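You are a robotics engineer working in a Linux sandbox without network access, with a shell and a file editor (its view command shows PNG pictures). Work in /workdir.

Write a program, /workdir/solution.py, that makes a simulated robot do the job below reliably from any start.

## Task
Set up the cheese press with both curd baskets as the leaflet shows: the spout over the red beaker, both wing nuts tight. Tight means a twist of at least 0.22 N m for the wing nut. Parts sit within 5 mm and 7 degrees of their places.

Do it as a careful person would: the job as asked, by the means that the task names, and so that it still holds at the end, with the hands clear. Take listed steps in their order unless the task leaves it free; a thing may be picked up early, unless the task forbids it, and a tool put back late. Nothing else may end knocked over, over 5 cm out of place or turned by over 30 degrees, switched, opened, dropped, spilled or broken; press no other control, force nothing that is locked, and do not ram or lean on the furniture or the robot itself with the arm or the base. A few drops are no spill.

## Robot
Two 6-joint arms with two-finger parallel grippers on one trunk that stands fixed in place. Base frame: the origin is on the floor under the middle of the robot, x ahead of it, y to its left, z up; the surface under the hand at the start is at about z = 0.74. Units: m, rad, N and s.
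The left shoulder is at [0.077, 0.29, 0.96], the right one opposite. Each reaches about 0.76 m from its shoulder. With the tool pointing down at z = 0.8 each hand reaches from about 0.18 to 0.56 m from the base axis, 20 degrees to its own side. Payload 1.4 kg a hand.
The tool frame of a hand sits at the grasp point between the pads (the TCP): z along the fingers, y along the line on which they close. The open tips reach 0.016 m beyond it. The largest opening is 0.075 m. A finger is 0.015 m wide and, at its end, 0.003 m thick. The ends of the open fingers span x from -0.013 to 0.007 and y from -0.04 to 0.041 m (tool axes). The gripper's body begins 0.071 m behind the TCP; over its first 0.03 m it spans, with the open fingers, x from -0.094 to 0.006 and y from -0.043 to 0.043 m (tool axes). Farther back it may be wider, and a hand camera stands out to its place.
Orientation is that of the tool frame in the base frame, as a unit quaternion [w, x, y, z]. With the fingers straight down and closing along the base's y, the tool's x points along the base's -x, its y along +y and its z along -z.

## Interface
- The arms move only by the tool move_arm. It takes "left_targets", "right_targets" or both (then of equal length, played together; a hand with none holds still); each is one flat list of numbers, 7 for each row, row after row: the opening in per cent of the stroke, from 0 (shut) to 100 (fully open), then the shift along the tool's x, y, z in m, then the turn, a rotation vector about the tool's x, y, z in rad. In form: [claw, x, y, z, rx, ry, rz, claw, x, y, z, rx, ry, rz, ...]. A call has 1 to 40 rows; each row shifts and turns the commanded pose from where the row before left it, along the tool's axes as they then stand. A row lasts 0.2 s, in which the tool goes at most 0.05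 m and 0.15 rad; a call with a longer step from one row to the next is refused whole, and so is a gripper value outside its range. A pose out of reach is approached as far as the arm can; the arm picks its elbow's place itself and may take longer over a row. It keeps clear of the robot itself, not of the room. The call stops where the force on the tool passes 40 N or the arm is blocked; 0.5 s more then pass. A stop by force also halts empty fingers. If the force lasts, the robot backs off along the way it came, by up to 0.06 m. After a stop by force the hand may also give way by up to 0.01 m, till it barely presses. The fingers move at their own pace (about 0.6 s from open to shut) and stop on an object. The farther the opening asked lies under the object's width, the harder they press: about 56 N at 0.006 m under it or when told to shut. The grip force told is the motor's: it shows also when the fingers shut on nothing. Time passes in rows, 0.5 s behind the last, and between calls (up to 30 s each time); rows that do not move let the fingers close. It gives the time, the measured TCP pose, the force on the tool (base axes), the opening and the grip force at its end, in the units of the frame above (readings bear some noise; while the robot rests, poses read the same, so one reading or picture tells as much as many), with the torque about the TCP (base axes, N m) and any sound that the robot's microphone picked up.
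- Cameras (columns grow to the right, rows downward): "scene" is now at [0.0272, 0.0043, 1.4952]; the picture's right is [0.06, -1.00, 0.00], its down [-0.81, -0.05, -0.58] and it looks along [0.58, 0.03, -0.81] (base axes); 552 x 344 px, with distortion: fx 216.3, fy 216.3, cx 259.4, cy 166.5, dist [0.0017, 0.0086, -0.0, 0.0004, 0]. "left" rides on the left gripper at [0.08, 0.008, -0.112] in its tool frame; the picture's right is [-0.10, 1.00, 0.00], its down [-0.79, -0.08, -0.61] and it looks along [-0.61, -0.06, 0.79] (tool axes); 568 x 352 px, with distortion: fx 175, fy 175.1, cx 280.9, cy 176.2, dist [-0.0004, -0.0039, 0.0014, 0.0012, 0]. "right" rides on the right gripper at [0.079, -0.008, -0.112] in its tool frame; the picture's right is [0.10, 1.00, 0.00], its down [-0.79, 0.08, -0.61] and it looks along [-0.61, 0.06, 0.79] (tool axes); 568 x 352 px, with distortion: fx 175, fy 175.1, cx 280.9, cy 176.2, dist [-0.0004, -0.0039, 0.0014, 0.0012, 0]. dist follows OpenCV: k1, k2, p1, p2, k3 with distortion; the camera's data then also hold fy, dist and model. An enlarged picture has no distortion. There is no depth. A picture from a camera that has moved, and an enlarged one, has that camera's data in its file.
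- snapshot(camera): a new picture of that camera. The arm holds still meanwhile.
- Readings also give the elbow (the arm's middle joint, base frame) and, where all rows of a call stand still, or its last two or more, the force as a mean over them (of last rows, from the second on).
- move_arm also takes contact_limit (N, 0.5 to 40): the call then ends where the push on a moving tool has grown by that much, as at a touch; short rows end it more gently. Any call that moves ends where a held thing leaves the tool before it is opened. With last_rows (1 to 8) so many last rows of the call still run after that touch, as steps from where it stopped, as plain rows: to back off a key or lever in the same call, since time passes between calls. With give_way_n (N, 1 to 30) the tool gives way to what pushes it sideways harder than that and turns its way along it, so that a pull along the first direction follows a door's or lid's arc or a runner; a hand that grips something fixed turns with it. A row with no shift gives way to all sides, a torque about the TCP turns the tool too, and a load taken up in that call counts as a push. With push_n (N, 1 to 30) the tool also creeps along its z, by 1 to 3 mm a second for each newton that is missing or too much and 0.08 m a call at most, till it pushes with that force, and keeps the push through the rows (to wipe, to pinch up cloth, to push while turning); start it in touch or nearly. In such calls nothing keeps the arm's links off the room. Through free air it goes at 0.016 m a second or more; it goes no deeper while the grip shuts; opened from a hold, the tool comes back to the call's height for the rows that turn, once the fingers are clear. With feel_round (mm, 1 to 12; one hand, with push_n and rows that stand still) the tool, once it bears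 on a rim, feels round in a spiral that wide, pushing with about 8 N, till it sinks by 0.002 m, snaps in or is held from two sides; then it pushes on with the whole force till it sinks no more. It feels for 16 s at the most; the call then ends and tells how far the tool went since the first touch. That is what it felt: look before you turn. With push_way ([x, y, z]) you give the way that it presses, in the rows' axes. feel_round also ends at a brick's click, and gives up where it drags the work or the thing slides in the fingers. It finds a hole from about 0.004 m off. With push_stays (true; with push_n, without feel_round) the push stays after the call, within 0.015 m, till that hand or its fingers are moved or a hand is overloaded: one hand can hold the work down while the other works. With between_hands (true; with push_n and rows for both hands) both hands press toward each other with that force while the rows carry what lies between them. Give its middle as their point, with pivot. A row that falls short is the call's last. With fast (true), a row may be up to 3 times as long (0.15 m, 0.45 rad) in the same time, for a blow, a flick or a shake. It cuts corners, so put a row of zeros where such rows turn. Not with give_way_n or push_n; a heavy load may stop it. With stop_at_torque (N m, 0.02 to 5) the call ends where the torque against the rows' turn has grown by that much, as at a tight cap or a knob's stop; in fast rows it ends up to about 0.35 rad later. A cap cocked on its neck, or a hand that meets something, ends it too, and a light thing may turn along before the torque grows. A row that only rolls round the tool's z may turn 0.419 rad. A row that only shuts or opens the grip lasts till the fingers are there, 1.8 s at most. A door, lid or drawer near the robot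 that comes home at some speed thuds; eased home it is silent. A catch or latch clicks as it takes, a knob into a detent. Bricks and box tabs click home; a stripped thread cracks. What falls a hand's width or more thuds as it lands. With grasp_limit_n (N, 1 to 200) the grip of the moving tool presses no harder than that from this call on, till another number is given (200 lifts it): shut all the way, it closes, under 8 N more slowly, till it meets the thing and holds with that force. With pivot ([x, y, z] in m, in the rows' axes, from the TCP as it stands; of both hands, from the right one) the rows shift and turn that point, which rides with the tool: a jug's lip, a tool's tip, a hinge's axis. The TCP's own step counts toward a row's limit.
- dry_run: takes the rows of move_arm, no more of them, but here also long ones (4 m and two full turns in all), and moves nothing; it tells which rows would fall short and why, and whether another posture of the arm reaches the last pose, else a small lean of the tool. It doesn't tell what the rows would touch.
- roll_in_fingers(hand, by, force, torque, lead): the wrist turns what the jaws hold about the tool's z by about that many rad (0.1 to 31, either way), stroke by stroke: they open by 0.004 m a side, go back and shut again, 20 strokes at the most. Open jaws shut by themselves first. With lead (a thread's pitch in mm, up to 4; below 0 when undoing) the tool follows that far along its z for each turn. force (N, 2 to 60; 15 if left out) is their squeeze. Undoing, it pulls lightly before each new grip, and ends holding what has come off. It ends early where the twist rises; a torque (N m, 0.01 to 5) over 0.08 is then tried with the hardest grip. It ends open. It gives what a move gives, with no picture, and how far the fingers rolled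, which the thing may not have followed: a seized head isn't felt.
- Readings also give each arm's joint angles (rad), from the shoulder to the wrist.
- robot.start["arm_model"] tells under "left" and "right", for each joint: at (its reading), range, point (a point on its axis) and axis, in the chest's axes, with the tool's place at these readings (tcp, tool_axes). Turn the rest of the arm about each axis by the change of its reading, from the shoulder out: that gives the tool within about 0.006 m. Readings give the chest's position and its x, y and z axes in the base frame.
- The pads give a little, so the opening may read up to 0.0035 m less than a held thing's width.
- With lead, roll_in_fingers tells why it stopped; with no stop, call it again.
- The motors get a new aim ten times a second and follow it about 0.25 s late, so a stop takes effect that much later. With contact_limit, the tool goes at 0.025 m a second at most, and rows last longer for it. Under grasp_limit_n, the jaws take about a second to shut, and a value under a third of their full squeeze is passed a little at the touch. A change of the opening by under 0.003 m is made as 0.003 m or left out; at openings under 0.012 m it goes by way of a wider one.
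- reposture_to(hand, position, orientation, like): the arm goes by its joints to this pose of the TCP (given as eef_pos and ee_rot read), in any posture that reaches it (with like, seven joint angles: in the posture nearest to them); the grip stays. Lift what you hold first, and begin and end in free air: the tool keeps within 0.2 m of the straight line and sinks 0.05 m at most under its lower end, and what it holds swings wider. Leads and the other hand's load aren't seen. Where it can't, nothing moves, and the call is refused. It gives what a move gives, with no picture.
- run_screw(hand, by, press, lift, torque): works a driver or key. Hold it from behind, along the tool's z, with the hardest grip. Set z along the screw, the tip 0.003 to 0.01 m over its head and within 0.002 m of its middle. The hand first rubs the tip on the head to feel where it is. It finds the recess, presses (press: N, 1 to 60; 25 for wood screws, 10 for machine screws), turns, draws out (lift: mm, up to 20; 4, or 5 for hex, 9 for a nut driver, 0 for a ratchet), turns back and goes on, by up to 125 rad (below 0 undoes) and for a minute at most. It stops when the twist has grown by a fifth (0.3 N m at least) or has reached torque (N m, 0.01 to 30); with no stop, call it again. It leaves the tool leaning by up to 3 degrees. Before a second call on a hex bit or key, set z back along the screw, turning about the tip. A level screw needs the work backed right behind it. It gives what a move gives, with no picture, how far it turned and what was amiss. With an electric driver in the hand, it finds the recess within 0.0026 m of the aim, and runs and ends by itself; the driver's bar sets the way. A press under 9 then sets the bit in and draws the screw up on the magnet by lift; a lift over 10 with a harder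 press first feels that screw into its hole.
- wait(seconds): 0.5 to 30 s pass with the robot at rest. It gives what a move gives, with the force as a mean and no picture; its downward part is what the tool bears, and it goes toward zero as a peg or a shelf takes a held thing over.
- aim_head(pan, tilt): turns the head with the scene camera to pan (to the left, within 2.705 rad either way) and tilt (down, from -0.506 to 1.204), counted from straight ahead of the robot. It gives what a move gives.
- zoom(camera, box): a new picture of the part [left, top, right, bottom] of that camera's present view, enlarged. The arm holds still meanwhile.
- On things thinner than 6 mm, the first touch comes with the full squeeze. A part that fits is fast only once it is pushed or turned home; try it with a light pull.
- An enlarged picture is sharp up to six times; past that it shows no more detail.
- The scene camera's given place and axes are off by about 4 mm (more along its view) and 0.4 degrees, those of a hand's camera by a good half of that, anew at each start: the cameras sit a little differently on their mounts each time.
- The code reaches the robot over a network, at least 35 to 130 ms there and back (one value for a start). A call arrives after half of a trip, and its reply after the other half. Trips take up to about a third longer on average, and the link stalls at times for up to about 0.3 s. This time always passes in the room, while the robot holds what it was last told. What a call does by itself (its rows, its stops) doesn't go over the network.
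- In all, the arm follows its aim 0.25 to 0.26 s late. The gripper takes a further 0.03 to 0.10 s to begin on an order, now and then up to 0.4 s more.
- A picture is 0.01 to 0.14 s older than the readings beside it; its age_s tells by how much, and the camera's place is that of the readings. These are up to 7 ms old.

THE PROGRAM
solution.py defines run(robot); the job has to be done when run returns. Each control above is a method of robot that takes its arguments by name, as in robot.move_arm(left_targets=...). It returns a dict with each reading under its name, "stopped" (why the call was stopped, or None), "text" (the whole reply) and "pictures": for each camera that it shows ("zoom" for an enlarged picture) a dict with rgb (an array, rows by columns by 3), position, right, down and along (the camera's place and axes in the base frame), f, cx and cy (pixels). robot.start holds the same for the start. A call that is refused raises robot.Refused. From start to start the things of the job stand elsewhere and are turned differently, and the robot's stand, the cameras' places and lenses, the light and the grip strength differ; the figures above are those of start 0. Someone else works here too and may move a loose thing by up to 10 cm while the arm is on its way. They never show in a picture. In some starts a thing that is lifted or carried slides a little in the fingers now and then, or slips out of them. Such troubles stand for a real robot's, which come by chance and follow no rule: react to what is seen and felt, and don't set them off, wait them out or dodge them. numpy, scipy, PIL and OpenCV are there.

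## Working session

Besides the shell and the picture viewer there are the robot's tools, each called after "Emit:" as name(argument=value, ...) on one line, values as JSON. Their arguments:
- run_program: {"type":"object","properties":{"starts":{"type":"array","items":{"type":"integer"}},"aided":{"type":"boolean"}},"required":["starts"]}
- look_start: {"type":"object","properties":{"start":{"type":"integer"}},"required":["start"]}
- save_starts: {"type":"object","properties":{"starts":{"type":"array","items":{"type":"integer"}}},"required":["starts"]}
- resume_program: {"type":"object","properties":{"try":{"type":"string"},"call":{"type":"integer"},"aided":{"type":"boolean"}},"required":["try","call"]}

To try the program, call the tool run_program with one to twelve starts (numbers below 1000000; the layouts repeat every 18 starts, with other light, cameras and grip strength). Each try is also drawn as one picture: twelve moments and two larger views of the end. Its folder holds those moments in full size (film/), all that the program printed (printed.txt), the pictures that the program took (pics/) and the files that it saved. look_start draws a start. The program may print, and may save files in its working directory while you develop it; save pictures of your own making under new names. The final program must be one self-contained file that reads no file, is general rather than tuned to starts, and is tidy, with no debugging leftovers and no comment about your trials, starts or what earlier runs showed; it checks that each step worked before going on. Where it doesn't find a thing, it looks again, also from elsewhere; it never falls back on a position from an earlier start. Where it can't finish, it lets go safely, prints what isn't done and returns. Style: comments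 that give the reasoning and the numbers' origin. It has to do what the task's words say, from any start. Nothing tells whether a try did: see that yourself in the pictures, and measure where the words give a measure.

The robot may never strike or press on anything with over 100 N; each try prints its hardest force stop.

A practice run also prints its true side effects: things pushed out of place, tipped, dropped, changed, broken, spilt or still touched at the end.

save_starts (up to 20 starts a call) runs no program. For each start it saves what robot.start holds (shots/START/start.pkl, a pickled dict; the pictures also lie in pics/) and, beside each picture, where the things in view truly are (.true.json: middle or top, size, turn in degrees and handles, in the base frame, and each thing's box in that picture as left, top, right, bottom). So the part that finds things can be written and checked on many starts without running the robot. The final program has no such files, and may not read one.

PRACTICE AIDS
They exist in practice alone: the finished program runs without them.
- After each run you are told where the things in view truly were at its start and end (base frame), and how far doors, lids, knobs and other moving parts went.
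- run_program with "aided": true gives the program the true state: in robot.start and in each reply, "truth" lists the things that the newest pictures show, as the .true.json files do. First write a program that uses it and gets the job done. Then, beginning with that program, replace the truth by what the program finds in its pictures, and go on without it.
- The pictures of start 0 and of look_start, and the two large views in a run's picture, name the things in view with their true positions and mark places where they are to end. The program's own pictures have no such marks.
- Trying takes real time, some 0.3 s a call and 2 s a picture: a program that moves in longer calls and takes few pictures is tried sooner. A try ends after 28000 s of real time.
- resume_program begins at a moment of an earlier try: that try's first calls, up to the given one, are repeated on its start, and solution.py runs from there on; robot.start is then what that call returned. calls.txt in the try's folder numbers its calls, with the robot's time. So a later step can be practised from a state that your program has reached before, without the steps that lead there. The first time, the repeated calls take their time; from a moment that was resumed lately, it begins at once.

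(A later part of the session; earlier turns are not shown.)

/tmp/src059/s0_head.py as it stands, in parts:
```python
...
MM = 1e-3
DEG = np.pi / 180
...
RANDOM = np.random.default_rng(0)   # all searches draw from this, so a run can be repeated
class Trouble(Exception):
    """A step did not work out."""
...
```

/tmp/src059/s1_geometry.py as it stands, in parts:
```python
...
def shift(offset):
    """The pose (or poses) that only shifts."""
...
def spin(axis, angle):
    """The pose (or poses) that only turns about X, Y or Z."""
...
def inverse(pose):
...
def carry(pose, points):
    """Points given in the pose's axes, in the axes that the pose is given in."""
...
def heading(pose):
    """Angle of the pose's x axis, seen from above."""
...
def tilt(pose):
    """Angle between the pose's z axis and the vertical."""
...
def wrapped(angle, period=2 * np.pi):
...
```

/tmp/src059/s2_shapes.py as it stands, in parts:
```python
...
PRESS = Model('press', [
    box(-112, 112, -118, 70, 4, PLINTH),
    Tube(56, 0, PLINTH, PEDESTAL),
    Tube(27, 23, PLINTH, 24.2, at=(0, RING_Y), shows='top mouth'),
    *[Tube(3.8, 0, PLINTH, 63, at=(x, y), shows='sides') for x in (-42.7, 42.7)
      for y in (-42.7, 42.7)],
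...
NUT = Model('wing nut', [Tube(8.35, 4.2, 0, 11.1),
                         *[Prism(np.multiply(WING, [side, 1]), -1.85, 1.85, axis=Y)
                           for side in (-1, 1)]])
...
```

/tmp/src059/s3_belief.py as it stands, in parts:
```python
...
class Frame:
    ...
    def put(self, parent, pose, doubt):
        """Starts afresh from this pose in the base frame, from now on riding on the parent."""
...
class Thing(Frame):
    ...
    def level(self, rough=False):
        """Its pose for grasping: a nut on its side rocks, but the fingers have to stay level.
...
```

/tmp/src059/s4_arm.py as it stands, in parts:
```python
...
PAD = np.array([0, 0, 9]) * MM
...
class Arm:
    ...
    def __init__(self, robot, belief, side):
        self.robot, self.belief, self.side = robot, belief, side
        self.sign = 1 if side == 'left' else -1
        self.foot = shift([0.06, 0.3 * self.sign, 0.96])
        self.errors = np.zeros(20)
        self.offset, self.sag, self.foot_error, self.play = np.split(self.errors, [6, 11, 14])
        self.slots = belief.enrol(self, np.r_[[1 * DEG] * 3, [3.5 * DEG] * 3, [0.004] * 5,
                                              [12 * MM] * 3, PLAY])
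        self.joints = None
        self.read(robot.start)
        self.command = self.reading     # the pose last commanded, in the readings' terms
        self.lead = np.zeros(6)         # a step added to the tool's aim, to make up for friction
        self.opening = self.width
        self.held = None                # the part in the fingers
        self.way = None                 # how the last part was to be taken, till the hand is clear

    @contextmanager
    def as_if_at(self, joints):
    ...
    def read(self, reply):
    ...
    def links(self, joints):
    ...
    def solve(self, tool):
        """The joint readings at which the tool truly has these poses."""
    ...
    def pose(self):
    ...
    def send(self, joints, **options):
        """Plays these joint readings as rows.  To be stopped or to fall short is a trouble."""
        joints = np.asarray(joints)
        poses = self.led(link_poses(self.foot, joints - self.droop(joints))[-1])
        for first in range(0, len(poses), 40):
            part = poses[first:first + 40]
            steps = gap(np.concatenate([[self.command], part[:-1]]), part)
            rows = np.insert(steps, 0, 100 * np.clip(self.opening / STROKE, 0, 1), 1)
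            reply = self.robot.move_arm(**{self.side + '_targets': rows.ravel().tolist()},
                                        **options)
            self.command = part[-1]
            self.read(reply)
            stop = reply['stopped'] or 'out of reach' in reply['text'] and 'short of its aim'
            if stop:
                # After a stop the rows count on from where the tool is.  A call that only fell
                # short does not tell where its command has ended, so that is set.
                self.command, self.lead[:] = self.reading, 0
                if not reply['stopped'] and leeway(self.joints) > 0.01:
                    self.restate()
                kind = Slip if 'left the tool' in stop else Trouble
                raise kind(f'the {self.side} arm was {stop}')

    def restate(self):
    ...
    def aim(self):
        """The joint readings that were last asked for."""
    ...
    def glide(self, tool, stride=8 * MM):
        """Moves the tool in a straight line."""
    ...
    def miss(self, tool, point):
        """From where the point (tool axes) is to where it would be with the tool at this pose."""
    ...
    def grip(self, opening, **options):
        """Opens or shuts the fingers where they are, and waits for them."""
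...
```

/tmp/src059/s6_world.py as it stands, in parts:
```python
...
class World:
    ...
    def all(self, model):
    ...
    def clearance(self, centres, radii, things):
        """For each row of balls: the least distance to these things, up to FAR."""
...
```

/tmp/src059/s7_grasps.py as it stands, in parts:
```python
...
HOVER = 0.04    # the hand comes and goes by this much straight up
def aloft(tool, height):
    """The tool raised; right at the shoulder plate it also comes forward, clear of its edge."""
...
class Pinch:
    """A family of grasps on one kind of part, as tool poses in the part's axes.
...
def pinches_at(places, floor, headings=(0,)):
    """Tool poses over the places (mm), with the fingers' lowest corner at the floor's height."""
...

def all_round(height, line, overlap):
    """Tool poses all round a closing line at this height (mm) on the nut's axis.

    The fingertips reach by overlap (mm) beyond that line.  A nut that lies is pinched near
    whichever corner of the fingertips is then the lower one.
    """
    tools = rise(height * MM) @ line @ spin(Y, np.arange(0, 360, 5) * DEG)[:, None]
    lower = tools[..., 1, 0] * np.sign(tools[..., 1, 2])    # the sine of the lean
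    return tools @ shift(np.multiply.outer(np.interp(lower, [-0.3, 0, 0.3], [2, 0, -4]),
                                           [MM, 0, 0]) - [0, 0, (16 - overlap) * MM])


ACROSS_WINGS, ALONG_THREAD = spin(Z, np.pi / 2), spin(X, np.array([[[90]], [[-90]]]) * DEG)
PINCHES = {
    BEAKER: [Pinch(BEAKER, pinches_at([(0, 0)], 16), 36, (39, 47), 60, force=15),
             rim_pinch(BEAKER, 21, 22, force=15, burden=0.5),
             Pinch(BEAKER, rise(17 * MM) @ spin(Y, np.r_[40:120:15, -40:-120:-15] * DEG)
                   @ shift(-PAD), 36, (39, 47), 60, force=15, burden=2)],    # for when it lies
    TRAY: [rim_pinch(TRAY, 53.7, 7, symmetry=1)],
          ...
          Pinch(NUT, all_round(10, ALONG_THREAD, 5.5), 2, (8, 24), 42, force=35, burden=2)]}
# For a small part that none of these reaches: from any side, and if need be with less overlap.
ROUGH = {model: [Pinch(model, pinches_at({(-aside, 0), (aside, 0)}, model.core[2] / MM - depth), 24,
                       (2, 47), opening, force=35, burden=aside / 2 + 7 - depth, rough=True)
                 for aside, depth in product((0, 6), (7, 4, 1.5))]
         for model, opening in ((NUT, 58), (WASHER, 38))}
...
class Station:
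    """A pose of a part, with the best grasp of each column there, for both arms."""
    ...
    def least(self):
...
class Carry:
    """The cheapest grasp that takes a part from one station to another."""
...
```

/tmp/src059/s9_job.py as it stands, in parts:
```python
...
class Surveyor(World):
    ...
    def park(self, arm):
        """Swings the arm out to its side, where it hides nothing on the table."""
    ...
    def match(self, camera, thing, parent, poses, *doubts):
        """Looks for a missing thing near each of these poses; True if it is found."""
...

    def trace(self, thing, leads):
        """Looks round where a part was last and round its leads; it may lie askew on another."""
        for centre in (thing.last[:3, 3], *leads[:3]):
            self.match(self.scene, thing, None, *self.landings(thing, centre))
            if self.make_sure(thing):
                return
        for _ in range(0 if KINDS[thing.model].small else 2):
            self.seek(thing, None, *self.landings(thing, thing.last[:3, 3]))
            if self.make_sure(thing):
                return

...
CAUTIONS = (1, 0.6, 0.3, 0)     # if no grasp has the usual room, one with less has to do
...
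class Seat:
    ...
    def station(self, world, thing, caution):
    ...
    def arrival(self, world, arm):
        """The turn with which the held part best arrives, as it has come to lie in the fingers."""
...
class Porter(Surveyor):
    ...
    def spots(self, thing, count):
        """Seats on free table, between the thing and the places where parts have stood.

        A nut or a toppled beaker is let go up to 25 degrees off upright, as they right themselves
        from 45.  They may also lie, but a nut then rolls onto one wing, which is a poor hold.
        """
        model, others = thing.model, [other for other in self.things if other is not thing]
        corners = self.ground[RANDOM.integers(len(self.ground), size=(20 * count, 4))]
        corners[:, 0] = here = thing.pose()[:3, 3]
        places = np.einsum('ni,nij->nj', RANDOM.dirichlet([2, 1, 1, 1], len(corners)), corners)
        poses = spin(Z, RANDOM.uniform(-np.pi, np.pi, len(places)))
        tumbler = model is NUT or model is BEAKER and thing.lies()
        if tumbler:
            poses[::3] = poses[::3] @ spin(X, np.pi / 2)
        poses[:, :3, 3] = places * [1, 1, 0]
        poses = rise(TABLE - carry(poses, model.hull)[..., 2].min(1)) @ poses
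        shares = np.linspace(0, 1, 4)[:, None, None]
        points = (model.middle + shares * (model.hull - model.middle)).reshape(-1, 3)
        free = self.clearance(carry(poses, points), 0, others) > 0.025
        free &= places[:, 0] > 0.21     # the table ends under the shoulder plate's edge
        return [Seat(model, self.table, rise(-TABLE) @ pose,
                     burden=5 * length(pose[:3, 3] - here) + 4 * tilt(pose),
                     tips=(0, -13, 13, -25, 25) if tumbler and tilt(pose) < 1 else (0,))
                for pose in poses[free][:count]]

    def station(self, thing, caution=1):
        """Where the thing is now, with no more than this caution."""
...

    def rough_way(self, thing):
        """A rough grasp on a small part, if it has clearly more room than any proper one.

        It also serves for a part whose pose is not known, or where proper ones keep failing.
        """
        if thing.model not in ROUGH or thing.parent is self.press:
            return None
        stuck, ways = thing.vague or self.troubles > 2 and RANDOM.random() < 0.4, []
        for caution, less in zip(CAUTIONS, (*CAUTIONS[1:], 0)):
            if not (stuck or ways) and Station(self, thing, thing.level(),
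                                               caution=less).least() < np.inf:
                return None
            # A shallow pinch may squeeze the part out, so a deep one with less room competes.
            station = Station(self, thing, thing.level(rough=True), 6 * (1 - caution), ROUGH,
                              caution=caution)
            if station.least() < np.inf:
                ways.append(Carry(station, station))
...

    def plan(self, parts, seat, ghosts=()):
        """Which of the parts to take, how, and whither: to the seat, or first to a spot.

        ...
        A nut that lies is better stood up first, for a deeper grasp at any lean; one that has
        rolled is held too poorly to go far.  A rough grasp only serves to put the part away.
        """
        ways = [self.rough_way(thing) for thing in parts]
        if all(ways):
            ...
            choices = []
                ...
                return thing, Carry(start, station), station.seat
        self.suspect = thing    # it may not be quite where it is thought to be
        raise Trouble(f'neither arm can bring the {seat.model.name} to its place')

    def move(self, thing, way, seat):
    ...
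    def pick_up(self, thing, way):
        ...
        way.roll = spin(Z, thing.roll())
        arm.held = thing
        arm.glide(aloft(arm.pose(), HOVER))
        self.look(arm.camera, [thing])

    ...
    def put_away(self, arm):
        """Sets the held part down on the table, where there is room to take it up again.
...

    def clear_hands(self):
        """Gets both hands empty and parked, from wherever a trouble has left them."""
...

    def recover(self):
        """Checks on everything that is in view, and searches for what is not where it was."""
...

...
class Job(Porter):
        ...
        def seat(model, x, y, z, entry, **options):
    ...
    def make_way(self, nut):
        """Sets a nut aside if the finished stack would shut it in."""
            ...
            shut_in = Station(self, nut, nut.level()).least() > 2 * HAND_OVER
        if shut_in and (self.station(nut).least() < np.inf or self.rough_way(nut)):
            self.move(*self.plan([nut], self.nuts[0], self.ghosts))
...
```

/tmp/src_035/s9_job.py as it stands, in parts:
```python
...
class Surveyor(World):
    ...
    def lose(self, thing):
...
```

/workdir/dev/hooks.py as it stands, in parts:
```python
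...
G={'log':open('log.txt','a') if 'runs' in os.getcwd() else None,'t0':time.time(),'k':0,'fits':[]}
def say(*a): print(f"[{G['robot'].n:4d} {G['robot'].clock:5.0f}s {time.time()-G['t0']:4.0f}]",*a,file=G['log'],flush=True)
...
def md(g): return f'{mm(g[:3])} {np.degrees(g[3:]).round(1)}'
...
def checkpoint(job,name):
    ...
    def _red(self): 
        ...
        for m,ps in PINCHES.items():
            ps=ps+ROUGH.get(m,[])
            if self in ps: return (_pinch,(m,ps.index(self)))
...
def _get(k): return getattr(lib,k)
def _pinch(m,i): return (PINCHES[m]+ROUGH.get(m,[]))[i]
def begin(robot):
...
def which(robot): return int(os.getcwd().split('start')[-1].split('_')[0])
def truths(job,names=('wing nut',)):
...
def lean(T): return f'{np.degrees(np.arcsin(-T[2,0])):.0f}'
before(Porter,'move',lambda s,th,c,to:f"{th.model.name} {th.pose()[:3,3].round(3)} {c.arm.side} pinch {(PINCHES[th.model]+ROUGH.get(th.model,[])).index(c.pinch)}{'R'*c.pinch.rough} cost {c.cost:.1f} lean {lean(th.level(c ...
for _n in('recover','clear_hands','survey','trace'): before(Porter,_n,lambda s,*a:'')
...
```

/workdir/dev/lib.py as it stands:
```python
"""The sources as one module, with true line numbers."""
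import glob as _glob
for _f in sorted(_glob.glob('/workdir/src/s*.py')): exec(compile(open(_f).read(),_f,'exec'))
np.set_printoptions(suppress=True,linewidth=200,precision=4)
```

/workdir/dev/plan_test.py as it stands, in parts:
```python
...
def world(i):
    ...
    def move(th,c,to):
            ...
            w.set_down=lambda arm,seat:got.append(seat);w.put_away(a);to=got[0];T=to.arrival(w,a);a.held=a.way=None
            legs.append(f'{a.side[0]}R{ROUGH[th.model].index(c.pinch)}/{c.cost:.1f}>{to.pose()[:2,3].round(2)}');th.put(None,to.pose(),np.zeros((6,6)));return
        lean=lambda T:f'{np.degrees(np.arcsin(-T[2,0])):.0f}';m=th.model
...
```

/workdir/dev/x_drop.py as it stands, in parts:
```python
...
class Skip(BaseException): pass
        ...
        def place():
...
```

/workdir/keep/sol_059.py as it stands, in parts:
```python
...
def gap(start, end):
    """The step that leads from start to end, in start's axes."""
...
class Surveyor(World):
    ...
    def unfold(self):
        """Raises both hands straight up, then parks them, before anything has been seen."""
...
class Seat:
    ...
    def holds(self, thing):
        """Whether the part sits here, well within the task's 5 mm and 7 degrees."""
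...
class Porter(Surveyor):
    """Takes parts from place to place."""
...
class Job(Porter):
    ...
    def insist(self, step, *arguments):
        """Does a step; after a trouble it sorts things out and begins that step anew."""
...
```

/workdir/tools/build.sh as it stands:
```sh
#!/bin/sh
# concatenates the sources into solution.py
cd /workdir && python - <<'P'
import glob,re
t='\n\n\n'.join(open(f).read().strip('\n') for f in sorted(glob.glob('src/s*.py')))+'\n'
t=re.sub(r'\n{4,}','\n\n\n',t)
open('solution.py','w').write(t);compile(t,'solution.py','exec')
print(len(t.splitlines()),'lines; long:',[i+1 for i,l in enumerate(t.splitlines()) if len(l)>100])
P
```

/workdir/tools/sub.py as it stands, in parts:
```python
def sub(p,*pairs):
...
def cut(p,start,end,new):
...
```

View /workdir/view/a162.png

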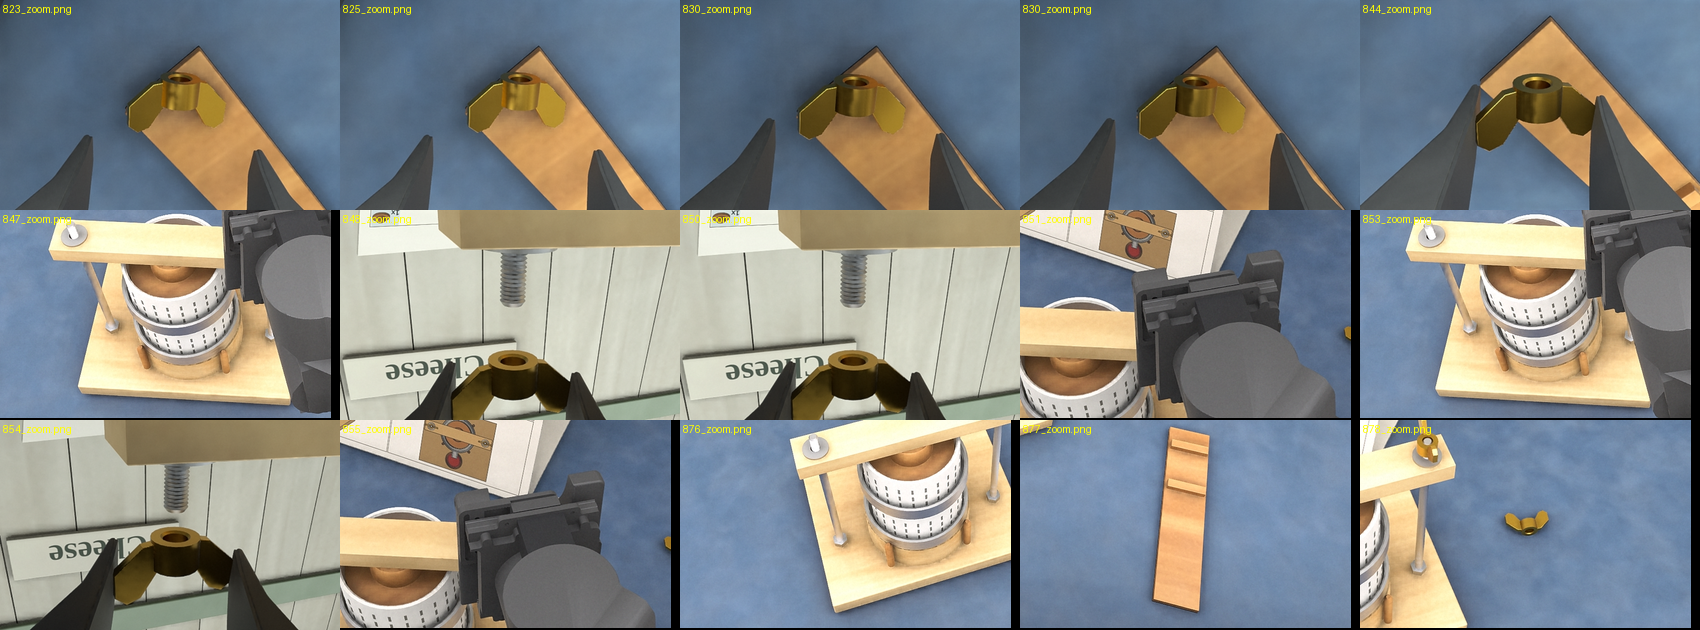

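```bash
cd /workdir && grep -n "wrapped" src/*.py dev/*.py | head; sed -n '/^def wrapped/,/^$/p' src/s1_geometry.py; cat > /tmp/e1.py <<'EOF'
import sys; sys.path.insert(0,'/workdir/tools')
from sub import *
sub('s4_arm.py',
("""        self.way = None                 # how the last part was to be taken, till the hand is clear
""","""        self.way = None                 # how the last part was to be taken, till the hand is clear
        self.slipped = False            # the robot has felt that part leave its place in the hand
"""),
("""                kind = Slip if 'left the tool' in stop else Trouble
""","""                kind = Slip if 'left the tool' in stop else Trouble
                self.slipped |= kind is Slip
"""))
sub('s7_grasps.py',
("""def all_round(height, line, overlap):
    \"\"\"Tool poses all round a closing line at this height (mm) on the nut's axis.
""","""def all_round(height, line, overlap):
    \"\"\"Tool poses all round a closing line at this height (mm) above the nut's foot.
"""),
("""# For a small part that none of these reaches: from any side, and if need be with less overlap.
ROUGH = {model: [Pinch(model, pinches_at({(-aside, 0), (aside, 0)}, model.core[2] / MM - depth), 24,
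                       (2, 47), opening, force=35, burden=aside / 2 + 7 - depth, rough=True)
""","""# These only fetch a nut out of a tight place.  Up to 25 degrees askew, the line between the wings'
# tips stays within the pads' friction.  One wing's edges are parallel at 33 degrees.
ASKEW = {NUT: [Pinch(NUT, np.array([all_round(height, shift([side * aside * MM, 0, 0])
                                              @ spin(Y, side * skew * DEG) @ ACROSS_WINGS, 6.5)
                                    for side in (-1, 1)]),
                     2, widths, opening, force=35, burden=burden)
               for aside, height, skew, widths, opening, burden in (
                   (0, 15.5, 12, (38, 47), 58, 0), (0, 15.5, 25, (38, 47), 58, 1),
                   (18.8, 17.1, 33, (9, 17), 22, 3))]}
# For a small part that none of these reaches: from any side, and if need be with less overlap.
ROUGH = {model: [Pinch(model, pinches_at({(-aside, 0), (aside, 0)}, model.core[2] / MM - depth), 24,
                       (2, 47), opening, force=35, burden=aside / 2 + 13 - depth, rough=True)
"""))
cut('s9_job.py',"    def rough_way(self, thing):","    def plan(self",
'''    def way_out(self, thing, stuck=False):
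        """A makeshift grasp on a small part, if it has clearly more room than any proper one.

        It also serves for a part whose pose is not known, or where proper ones keep failing.
        """
        if thing.model not in ROUGH or thing.parent is self.press:
            return None
        stuck, ways = stuck or thing.vague or self.troubles > 2 and RANDOM.random() < 0.4, []
        families = [ROUGH] + [ASKEW] * (thing.model in ASKEW and not thing.vague)
        for caution, less in zip(CAUTIONS, (*CAUTIONS[1:], 0)):
            if not (stuck or ways) and Station(self, thing, thing.level(),
                                               caution=less).least() < np.inf:
                return None
            # A shallow pinch may squeeze the part out, so a deep one with less room competes.
            stations = [Station(self, thing, thing.level(pinches is ROUGH), 6 * (1 - caution),
                                pinches, caution=caution) for pinches in families]
            ways += [Carry(station, station) for station in stations if station.least() < np.inf]
        return min(ways, key=lambda way: way.cost, default=None)

''')
sub('s9_job.py',
("is held too poorly to go far.  A rough grasp only serves to put the part away.","is held too poorly to go far.  A makeshift grasp only serves to put the part away."),
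("ways = [self.rough_way(thing) for thing in parts]","ways = [self.way_out(thing) for thing in parts]"),
("or self.rough_way(nut)):","or self.way_out(nut)):"),
("""        self.suspect = thing    # it may not be quite where it is thought to be
        raise Trouble(f'neither arm can bring the {seat.model.name} to its place')
""","""        self.suspect, way = thing, self.way_out(thing, stuck=True)
        if not way:     # it may not be quite where it is thought to be
            raise Trouble(f'neither arm can bring the {seat.model.name} to its place')
        return thing, way, None
"""),
("""        arm.held = thing
        arm.glide(aloft""","""        arm.held, arm.slipped = thing, False
        arm.glide(aloft"""),
("""        corners[:, 0] = here = thing.pose()[:3, 3]
""","""        here = thing.pose()[:3, 3]
        if thing.parent not in self.arms:   # a hand may be beyond the table's edge
            corners[:, 0] = here
"""),
("""            poses[::3] = poses[::3] @ spin(X, np.pi / 2)
""","""            poses[::3] = poses[::3] @ spin(X, np.pi / 2)
        if tumbler and tilt(thing.pose()) > 100 * DEG:  # propped on its wings, it may stay so
            poses[1::3] = poses[1::3] @ thing.level()
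"""),
("""    def trace(self, thing, leads):
        \"\"\"Looks round where a part was last and round its leads; it may lie askew on another.\"\"\"
""","""    def trace(self, thing, leads):
        \"\"\"Looks round where a part was last and round its leads; it may lie askew on another.\"\"\"
        if thing.model is PRESS:    # it can only have slid
            slides = shift(np.array(list(product(range(-3, 4), range(-3, 4), [0]))) * 0.03)
            poses = slides[:, None] @ thing.last @ spin(Z, np.array([-25, 0, 25]) * DEG)
            self.match(self.scene, thing, None, poses.reshape(-1, 4, 4), 12, 0.3, 0.3, 9)
            return
"""))
cut('s9_job.py',"    def clear_hands(self):","    def recover(self):",
'''    def lift_clear(self, arm):
        """Lifts the held part.  False if it is gone, or may be caught on the press."""
        thing, fits = arm.held, arm.way.pinch.fits(arm.width)
        points = carry(thing.pose(), thing.model.hull)
        at_press = self.clearance(points[None], 0, [self.press]) < 0.025

        def caught():
            lag = arm.miss(arm.links(arm.aim())[-1], PAD)[2]    # under 10 mm in free air
            return at_press and (arm.slipped or not fits or lag > 15 * MM)

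        if caught() or not fits and arm.width < 2 * MM:
            return False
        with suppress(Trouble):
            arm.glide(aloft(arm.pose(), HOVER))
        return not caught()

    def clear_hands(self):
        """Gets both hands empty and parked, from wherever a trouble has left them."""
        for arm in self.arms:
            if arm.held and self.lift_clear(arm):
                self.put_away(arm)
            elif arm.held:
                self.lose(arm.held)
                arm.held = None
            if arm.way:
                # Opened wide, fingers inside a part would take it along.
                with suppress(Trouble):
                    arm.grip(min(arm.width + 16 * MM, arm.way.pinch.opening))
                    arm.glide(aloft(arm.pose(), HOVER))
            arm.way = None
        for arm in self.arms:
            self.park(arm)

''')
EOF
python /tmp/e1.py; grep -n "rough_way" src/*.py dev/*.py; sed -n '/^class Search/,$p' src/s6x_search.py | head -150
```

```text
src/s1_geometry.py:85:def wrapped(angle, period=2 * np.pi):
dev/t17.py:16:            g=min([gap(x,P) for x in T],key=lambda g:length(g[:3]));a=0 if m.round else wrapped(length(g[3:]),np.pi if m in(BAR,NUT) else 2*np.pi)
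def wrapped(angle, period=2 * np.pi):
    return (angle + period / 2) % period - period / 2

class Search:
    """Searches one camera's whole view."""

    def __init__(self, world, camera, zoom):
        self.world, self.camera = world, camera
        self.picture = camera.panorama(zoom)
        logs = np.log(self.picture.smooth + 2)
        tints = logs[..., :2] - logs[..., 1:]
        bluish = tints[::4, ::4].reshape(-1, 2)
        tints -= np.median([(-0.15, -0.17), *bluish[bluish.sum(1) < -0.1]], 0)
        names, palette = zip(*TINTS)
        tints = np.uint8(names)[np.array([length(row[:, None] - palette).argmin(1)
                                          for row in tints])]
        # Glare washes a tint out, so there it may also be the next richer one.
        glare = (self.picture.smooth.max(-1) > 240) & (tints & (PALE | WOOD) > 0)
        tints[glare] |= tints[glare] << 1
        blue = cv2.erode(np.uint8(tints == BLUE), np.ones((9, 9)))
        self.table = np.zeros_like(blue)
        if blue.any():
            cv2.fillConvexPoly(self.table, cv2.convexHull(cv2.findNonZero(blue)), 1)
        parts = [thing for thing in world.things if thing is not world.table]
        tints[self.mask(lambda points, eye: world.hidden(points, eye, parts), 2)] = UNSEEN
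        self.tints = tints, tints.copy()    # for the large parts and for the small ones
        for thing in parts:
            self.strike_out(thing)

    def behind(self, pixels, level):
        """The points at this level that lie behind the pixels, 1.6 m off at most."""
        rays = np.insert((pixels - self.picture.centre) / self.picture.f, 2, 1, -1)
        pose = self.camera.pose()
        rays, drop = rays @ pose[:3, :3].T / length(rays)[..., None], level - pose[2, 3]
        return pose[:3, 3] + rays * drop / np.minimum(rays[..., 2:], drop / 1.6)

    def mask(self, hides, margin=1):
        """The pixels where the table is hidden, with a margin of so many times 5 pixels."""
        grid = np.stack(np.meshgrid(*[np.arange(2, size, 5) for size in self.picture.size]), -1)
        eye = self.camera.pose()[:3, 3]
        coarse = np.uint8([hides(row, eye) for row in self.behind(grid, TABLE)])
        coarse = cv2.dilate(coarse, None, iterations=margin)
        return cv2.resize(coarse, self.table.shape[::-1], interpolation=cv2.INTER_NEAREST) > 0

    def strike_out(self, thing):
        """A known thing tells nothing more, but small parts may still lie on a wooden base."""
        back, model = inverse(thing.pose()), thing.model
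        mask = self.mask(lambda points, eye: model.hides(carry(back, points), carry(back, eye)))
        large, small = self.tints
        large[mask] = UNSEEN
        if model in (PRESS, BOARD, BAR):
            small[mask & (small & (PALE | WOOD) == WOOD)] = BLUE
        else:
            small[mask] = UNSEEN

    def pixels(self, points):
        return self.picture.project(carry(inverse(self.camera.pose()), points))

    def tints_at(self, kind, points):
        """The tints that the points show, and which of them are the kind's own."""
        pixels = self.pixels(points)
        x, y = np.moveaxis(np.rint(pixels).astype(int).clip(0, self.picture.size - 1), -1, 0)
        tints = np.where(self.picture.inside(pixels, 0), self.tints[kind.small][y, x], UNSEEN)
        return tints, tints & (kind.tint | kind.fringe) > 0

    def merits(self, kind, pose, places):
        """Up to 1 where the part, shifted there, shows its tint with the table's all round it."""
        tints, own = self.tints_at(kind, places[:, None] + carry(pose, kind.points))
        merits = own.mean(1) + 0.4 * (tints == UNSEEN).mean(1)
        fair = (merits > 0.4) & own.any(1)
        if fair.any():
            eye = carry(inverse(pose), self.camera.pose()[:3, 3] - places[fair].mean(0))
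            around = kind.around[~kind.model.hides(kind.around, eye)
                                 & ~kind.model.hides(kind.around, 2 * kind.model.middle - eye)]
            tints, own = self.tints_at(kind, places[fair, None] + carry(pose, around[:80]))
            merits[fair] -= 0.5 * own.mean(1) + 0.1 * (tints != BLUE).mean(1)
        return merits * fair

    def guesses(self, kind):
        """Poses on a grid near the tint, best first, with their merits and their levels."""
        world = self.world
        near = cv2.dilate(self.tints[kind.small] & kind.tint, np.ones((9, 9))) * self.table
        rows = [np.zeros((0, 5))]   # the merit, the turn's number and the place
        for level in kind.levels:
            cells = np.rint(self.behind(np.argwhere(near)[:, ::-1], level) / kind.spacing)
            cells = np.unique(cells[:, 0] + 1j * cells[:, 1]) * kind.spacing
            places = np.stack([cells.real, cells.imag, np.full(len(cells), level)], 1)
            if level > TABLE:   # there has to be a top face to rest on
                under, over = (world.clearance(places[:, None] + [0, 0, z], 0, world.things)
                               for z in (-4 * MM, 10 * MM))
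                places = places[(under < 0) & (over > 8 * MM)]
            for some in np.array_split(places, len(places) // 2000 + 1):
                for number, pose in enumerate(kind.poses):
                    merits = self.merits(kind, pose, some)
                    rows.append(np.c_[merits, [number] * len(some), some][merits > 0.4])
        rows = np.concatenate(rows)
        rows = rows[np.argsort(-rows[:, 0])[:20000]]
        return shift(rows[:, 2:]) @ kind.poses[rows[:, 1].astype(int)], rows[:, 0], rows[:, 4]

    def leads(self, kind):
        """For each likely place, best first: its best poses, one for each turn."""
        poses, merits, feet = self.guesses(kind)
        middles = self.behind(self.pixels(carry(poses, kind.model.core)), TABLE)
        leads, least = [], 0.7 * merits.max(initial=0) * (not kind.small)
        while len(poses) and merits[0] > least and len(leads) < 4 + 4 * kind.small:
            apart = length(middles - middles[0]) / kind.spacing
            # Along a line of sight, a part rests on the first top face that there is.
            rival = (apart < 8) & (merits > merits[0] - 0.15)
            near = poses[(apart < 8) & (feet > feet[rival].max() - 4 * MM)]
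            firsts = np.unique(near[:, :3, :3].round(2) + 0, axis=0, return_index=True)[1]
            leads.append(near[np.sort(firsts)[:10]])
            poses, merits, feet, middles = (part[apart > 12]
                                            for part in (poses, merits, feet, middles))
        return leads

    def suppose(self, thing, pose):
        thing.put(None, pose, np.zeros((6, 6)))
        thing.loosen(thing.rests(KINDS[thing.model].spacing / MM + 1, 9))

    def trial(self, thing, kind, picture, pose):
        """Fits the thing near the pose.  Returns the fit's worth, whether it is proof, and more."""
        self.suppose(thing, pose)
        fit = self.world.fit(picture, thing)
        if not fit:
            return 0, False, pose, None
        seen = self.camera.pose() @ fit.pose
        worth = fit.score + self.merits(kind, seen, np.zeros((1, 3)))[0]
        tints, own = self.tints_at(kind, carry(seen, kind.marks))
        # A true find has over half of its edges and most of its tints: 1.2 or more together.
        return worth, (fit.score > FOUND + 0.1 and worth > 1.2 and own.mean() > 0.5
                       and np.mean(tints != UNSEEN) > kind.in_view), pose, fit

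    def find(self, thing, kind):
        """Puts a missing thing into the world if it is found; else returns where it might be."""
        world, trials = self.world, []
        leads = self.leads(kind)
        for poses in leads:
            pixels = self.camera.pixels(carry(poses[0], kind.model.hull * 1.3))
            picture = self.camera.enlarge(pixels.min(0) - 4, pixels.max(0) + 4)
            rivals = [self.trial(rival, KINDS[kind.rival], picture, poses[0] @ spin(Z, turn))[0]
                      for rival in world.missing if rival.model is kind.rival
                      for turn in (90 * DEG, 270 * DEG)]
            trials += [trial for trial in (self.trial(thing, kind, picture, pose) for pose in poses)
                       if trial[0] > max(rivals, default=0)]
            if kind.small and any(proved and worth > 1.4 for worth, proved, *_ in trials):
                break
        _, proved, pose, fit = max(trials, key=lambda trial: trial[0], default=[False] * 4)
        if not proved:
            return [carry(poses[0], kind.model.core) for poses in leads]
        self.suppose(thing, pose)
        thing.loosen(thing.rests(30, 30))
        world.belief.fuse(self.camera, thing, fit.pose, *fit.evidence())
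        world.regain(thing)
```

```bash
cd /workdir && cat > /tmp/e2.py <<'EOF'
import sys; sys.path.insert(0,'/workdir/tools')
from sub import *
s=open('/workdir/src/s1_geometry.py').read();a=s.index('def wrapped');b=s.index('period / 2\n',s.index('% period',a))+len('period / 2\n')
print(repr(s[a-30:b+30]))
open('/workdir/src/s1_geometry.py','w').write(s[:a].rstrip('\n')+'\n'+s[b:])
open('/workdir/dev/truth.py','a').write('def wrapped(a,p=2*np.pi): return (a+p/2)%p-p/2\ndef every(m): return PINCHES[m]+ROUGH.get(m,[])+ASKEW.get(m,[])\n')
sub('dev/hooks.py',("ps=ps+ROUGH.get(m,[])","ps=every(m)"),("def _pinch(m,i): return (PINCHES[m]+ROUGH.get(m,[]))[i]","def _pinch(m,i): return every(m)[i]"),("{(PINCHES[th.model]+ROUGH.get(th.model,[])).index(c.pinch)}","{every(th.model).index(c.pinch)}"))
sub('dev/plan_test.py',("ROUGH[th.model].index(c.pinch)","every(th.model).index(c.pinch)"))
EOF
python /tmp/e2.py; tail -8 src/s1_geometry.py | cat -A | cut -c1-80; cat > dev/t74.py <<'EOF'
from plan_test import *
rng=np.random.default_rng(int(sys.argv[1]))
def errors(w):
    for a in w.arms:
        a.offset[:]=rng.normal(0,[1*DEG]*3+[3.5*DEG]*3);a.foot_error[:]=rng.normal(0,10*MM,3)
for k in range(int(sys.argv[2])):
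    w=world(10);errors(w);nut=min(w.all(NUT),key=lambda n:n.pose()[0,3])
    if len(sys.argv)>3:
        c=carry(nut.pose(),NUT.core);nut.local=shift(c+[rng.uniform(-.012,.005),0,0])@spin(Z,rng.uniform(-np.pi,np.pi))@shift(-c)@nut.local
    t0=time.time();legs=[];at=f'{carry(nut.pose(),NUT.core)[:2].round(3)} yaw {heading(nut.pose())/DEG:.0f}'
    def move(th,c,to):
        a=c.arm;a.way=c;c.roll=np.eye(4);a.held=th;T0=th.level(c.pinch.rough)@c.tool;a.joints=a.solve(aloft(T0,HOVER));th.put(a,a.pose()@inverse(c.tool),np.zeros((6,6)))
        if to is None:
            got=[];w.set_down=lambda arm,seat:got.append(seat);w.sees=lambda *a:True;w.put_away(a);to=got[0]
        T=to.arrival(w,a);a.held=a.way=None
        legs.append(f"{a.side[0]}{every(NUT).index(c.pinch)}/{c.cost:.1f} lean {np.degrees(np.arcsin(-T0[2,0])):.0f} >{to.pose()[:2,3].round(2)}t{tilt(to.pose())/DEG:.0f}")
        th.put(to.base,to.pose(),np.zeros((6,6)))
    w.move=move
    try: w.make_way(nut);w.make_way(nut)
    except Trouble as t: legs.append('FAIL '+str(t)[:32])
    print(k,at,'::',' + '.join(legs),'%.0fs'%(time.time()-t0),flush=True)
EOF
(timeout 250 python dev/t74.py 1 14 x > /tmp/a.txt 2>&1 &) ; timeout 250 python dev/t74.py 1 12; sleep 15; cat /tmp/a.txt
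```

```text
']) @ spin(Z, heading(pose))\n\n\ndef wrapped(angle, period=2 * np.pi):\n    return (angle + period / 2) % period - period / 2\n\n\n'
    return np.arccos(np.clip(pose[..., 2, 2], -1, 1))$
$
$
def upright(pose, height):$
    """The pose with its tilt taken out, set at the given height."""$
    return shift([pose[0, 3], pose[1, 3], height]) @ spin(Z, heading(pose))$
$
$
0 [0.178 0.113] yaw 65 :: r12/10.7 lean -5 >[ 0.41 -0.09]t90 9s
1 [0.178 0.113] yaw 65 :: l1/10.5 lean -15 >[0.38 0.25]t0 13s
2 [0.178 0.113] yaw 65 :: l1/10.4 lean -15 >[0.44 0.39]t0 13s
3 [0.178 0.113] yaw 65 :: l1/9.3 lean -15 >[0.39 0.31]t0 10s
4 [0.178 0.113] yaw 65 :: l2/12.7 lean -15 >[0.39 0.33]t0 11s
5 [0.178 0.113] yaw 65 :: r11/8.5 lean -5 >[ 0.37 -0.23]t90 5s
6 [0.178 0.113] yaw 65 :: l12/10.5 lean -5 >[0.35 0.35]t90 6s
7 [0.178 0.113] yaw 65 :: l11/8.4 lean -5 >[0.38 0.41]t90 4s
8 [0.178 0.113] yaw 65 :: r12/11.1 lean -5 >[ 0.34 -0.25]t90 8s
9 [0.178 0.113] yaw 65 :: l1/10.4 lean -15 >[ 0.37 -0.09]t0 12s
10 [0.178 0.113] yaw 65 :: l2/14.3 lean -15 >[0.32 0.36]t90 12s
11 [0.178 0.113] yaw 65 :: l1/10.5 lean -15 >[ 0.34 -0.09]t0 9s
0 [0.17  0.113] yaw -21 ::  6s
1 [0.167 0.113] yaw 116 :: r11/9.3 lean -10 >[ 0.35 -0.24]t90 8s
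2 [0.174 0.113] yaw -16 :: r4/13.7 lean -10 >[ 0.36 -0.11]t0 4s
3 [0.181 0.113] yaw 123 :: r12/10.5 lean -5 >[ 0.35 -0.26]t90 8s
4 [0.178 0.113] yaw 120 :: r10/8.3 lean -10 >[ 0.33 -0.24]t90 6s
5 [0.174 0.113] yaw 96 :: l1/10.3 lean -15 >[0.41 0.44]t0 8s
6 [0.175 0.113] yaw -87 :: r4/16.1 lean -10 >[ 0.35 -0.1 ]t0 5s
7 [0.183 0.113] yaw 110 :: l1/8.9 lean -5 >[0.46 0.23]t90 30s
8 [0.174 0.113] yaw -40 ::  7s
9 [0.18  0.113] yaw 103 :: l1/8.7 lean -5 >[0.35 0.23]t90 11s
10 [0.169 0.113] yaw 69 :: l11/9.2 lean -10 >[0.32 0.38]t90 7s
11 [0.168 0.113] yaw 101 :: l1/9.4 lean -20 >[0.37 0.23]t0 10s
12 [0.172 0.113] yaw -107 :: r7/19.6 lean -10 >[ 0.3  -0.24]t0 5s
13 [0.177 0.113] yaw -103 :: r10/12.1 lean -15 >[ 0.28 -0.21]t90 5s
```

```bash
cd /workdir && cat tools/stub_drop.py; cat > dev/x_askew.py <<'EOF'
from hooks import *
def go(robot):
    k=which(robot)//18;job=Job(begin(robot));G['minutes']=22
    try:
        job.unfold();job.insist(job.get_ready);job.nuts.sort(key=lambda seat: -seat.pose()[0, 3])
        nut=min(job.all(NUT),key=lambda n:n.pose()[0,3]);checkpoint(job,f'cp{job.robot.n:04d}')
        if k%3:
            p=ASKEW[NUT][k%3]
            for c in CAUTIONS:
                st=Station(job,nut,nut.level(),0,{NUT:[p]},caution=c)
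                if st.least()<np.inf:
                    say('FORCED',k%3,'caution',c)
                    try: job.move(nut,Carry(st,st),None)
                    except Trouble as t: say('FAILED',t);job.recover()
                    break
            else: say('NOT FEASIBLE')
        for _ in range(2): job.insist(job.make_way,nut)
        truths(job)
        if k%2:
            T=job.press.pose();job.press.local=shift([.05,-.04,0])@job.press.local@spin(Z,.35);job.lose(job.press)
            for th in(job.press,): th.put(None,th.last,np.zeros((6,6)))
            job.trace(job.press,[]);say('PRESS',job.press in job.things,md(gap(T,job.press.pose())))
        else:
            lg=Porter.let_go;n=[0]
            def let_go(s,arm,seat,turn):
                if seat.base is s.press and n[0]<2:
                    n[0]+=1;arm.slipped=n[0]==2;say('INJECT',arm.slipped);raise Trouble('injected')
                return lg(s,arm,seat,turn)
            Porter.let_go=let_go
            job.insist(job.fill,job.seats[0]);say('BEAKER',job.seats[0].holds(job.seats[0].part))
        job.clear_hands()
    except Enough as e: say('ENOUGH',e)
    except BaseException: say(traceback.format_exc());raise
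    say('END')
EOF
cat > solution.py <<'EOF'
import sys
sys.path.insert(0,'/workdir/dev')
def run(robot):
    import x_askew
    x_askew.go(robot)
EOF
```

```text
import sys
sys.path.insert(0,'/workdir/dev')
from x_drop import *
def run(robot): go(robot, large if which(robot)%2 else small)
```

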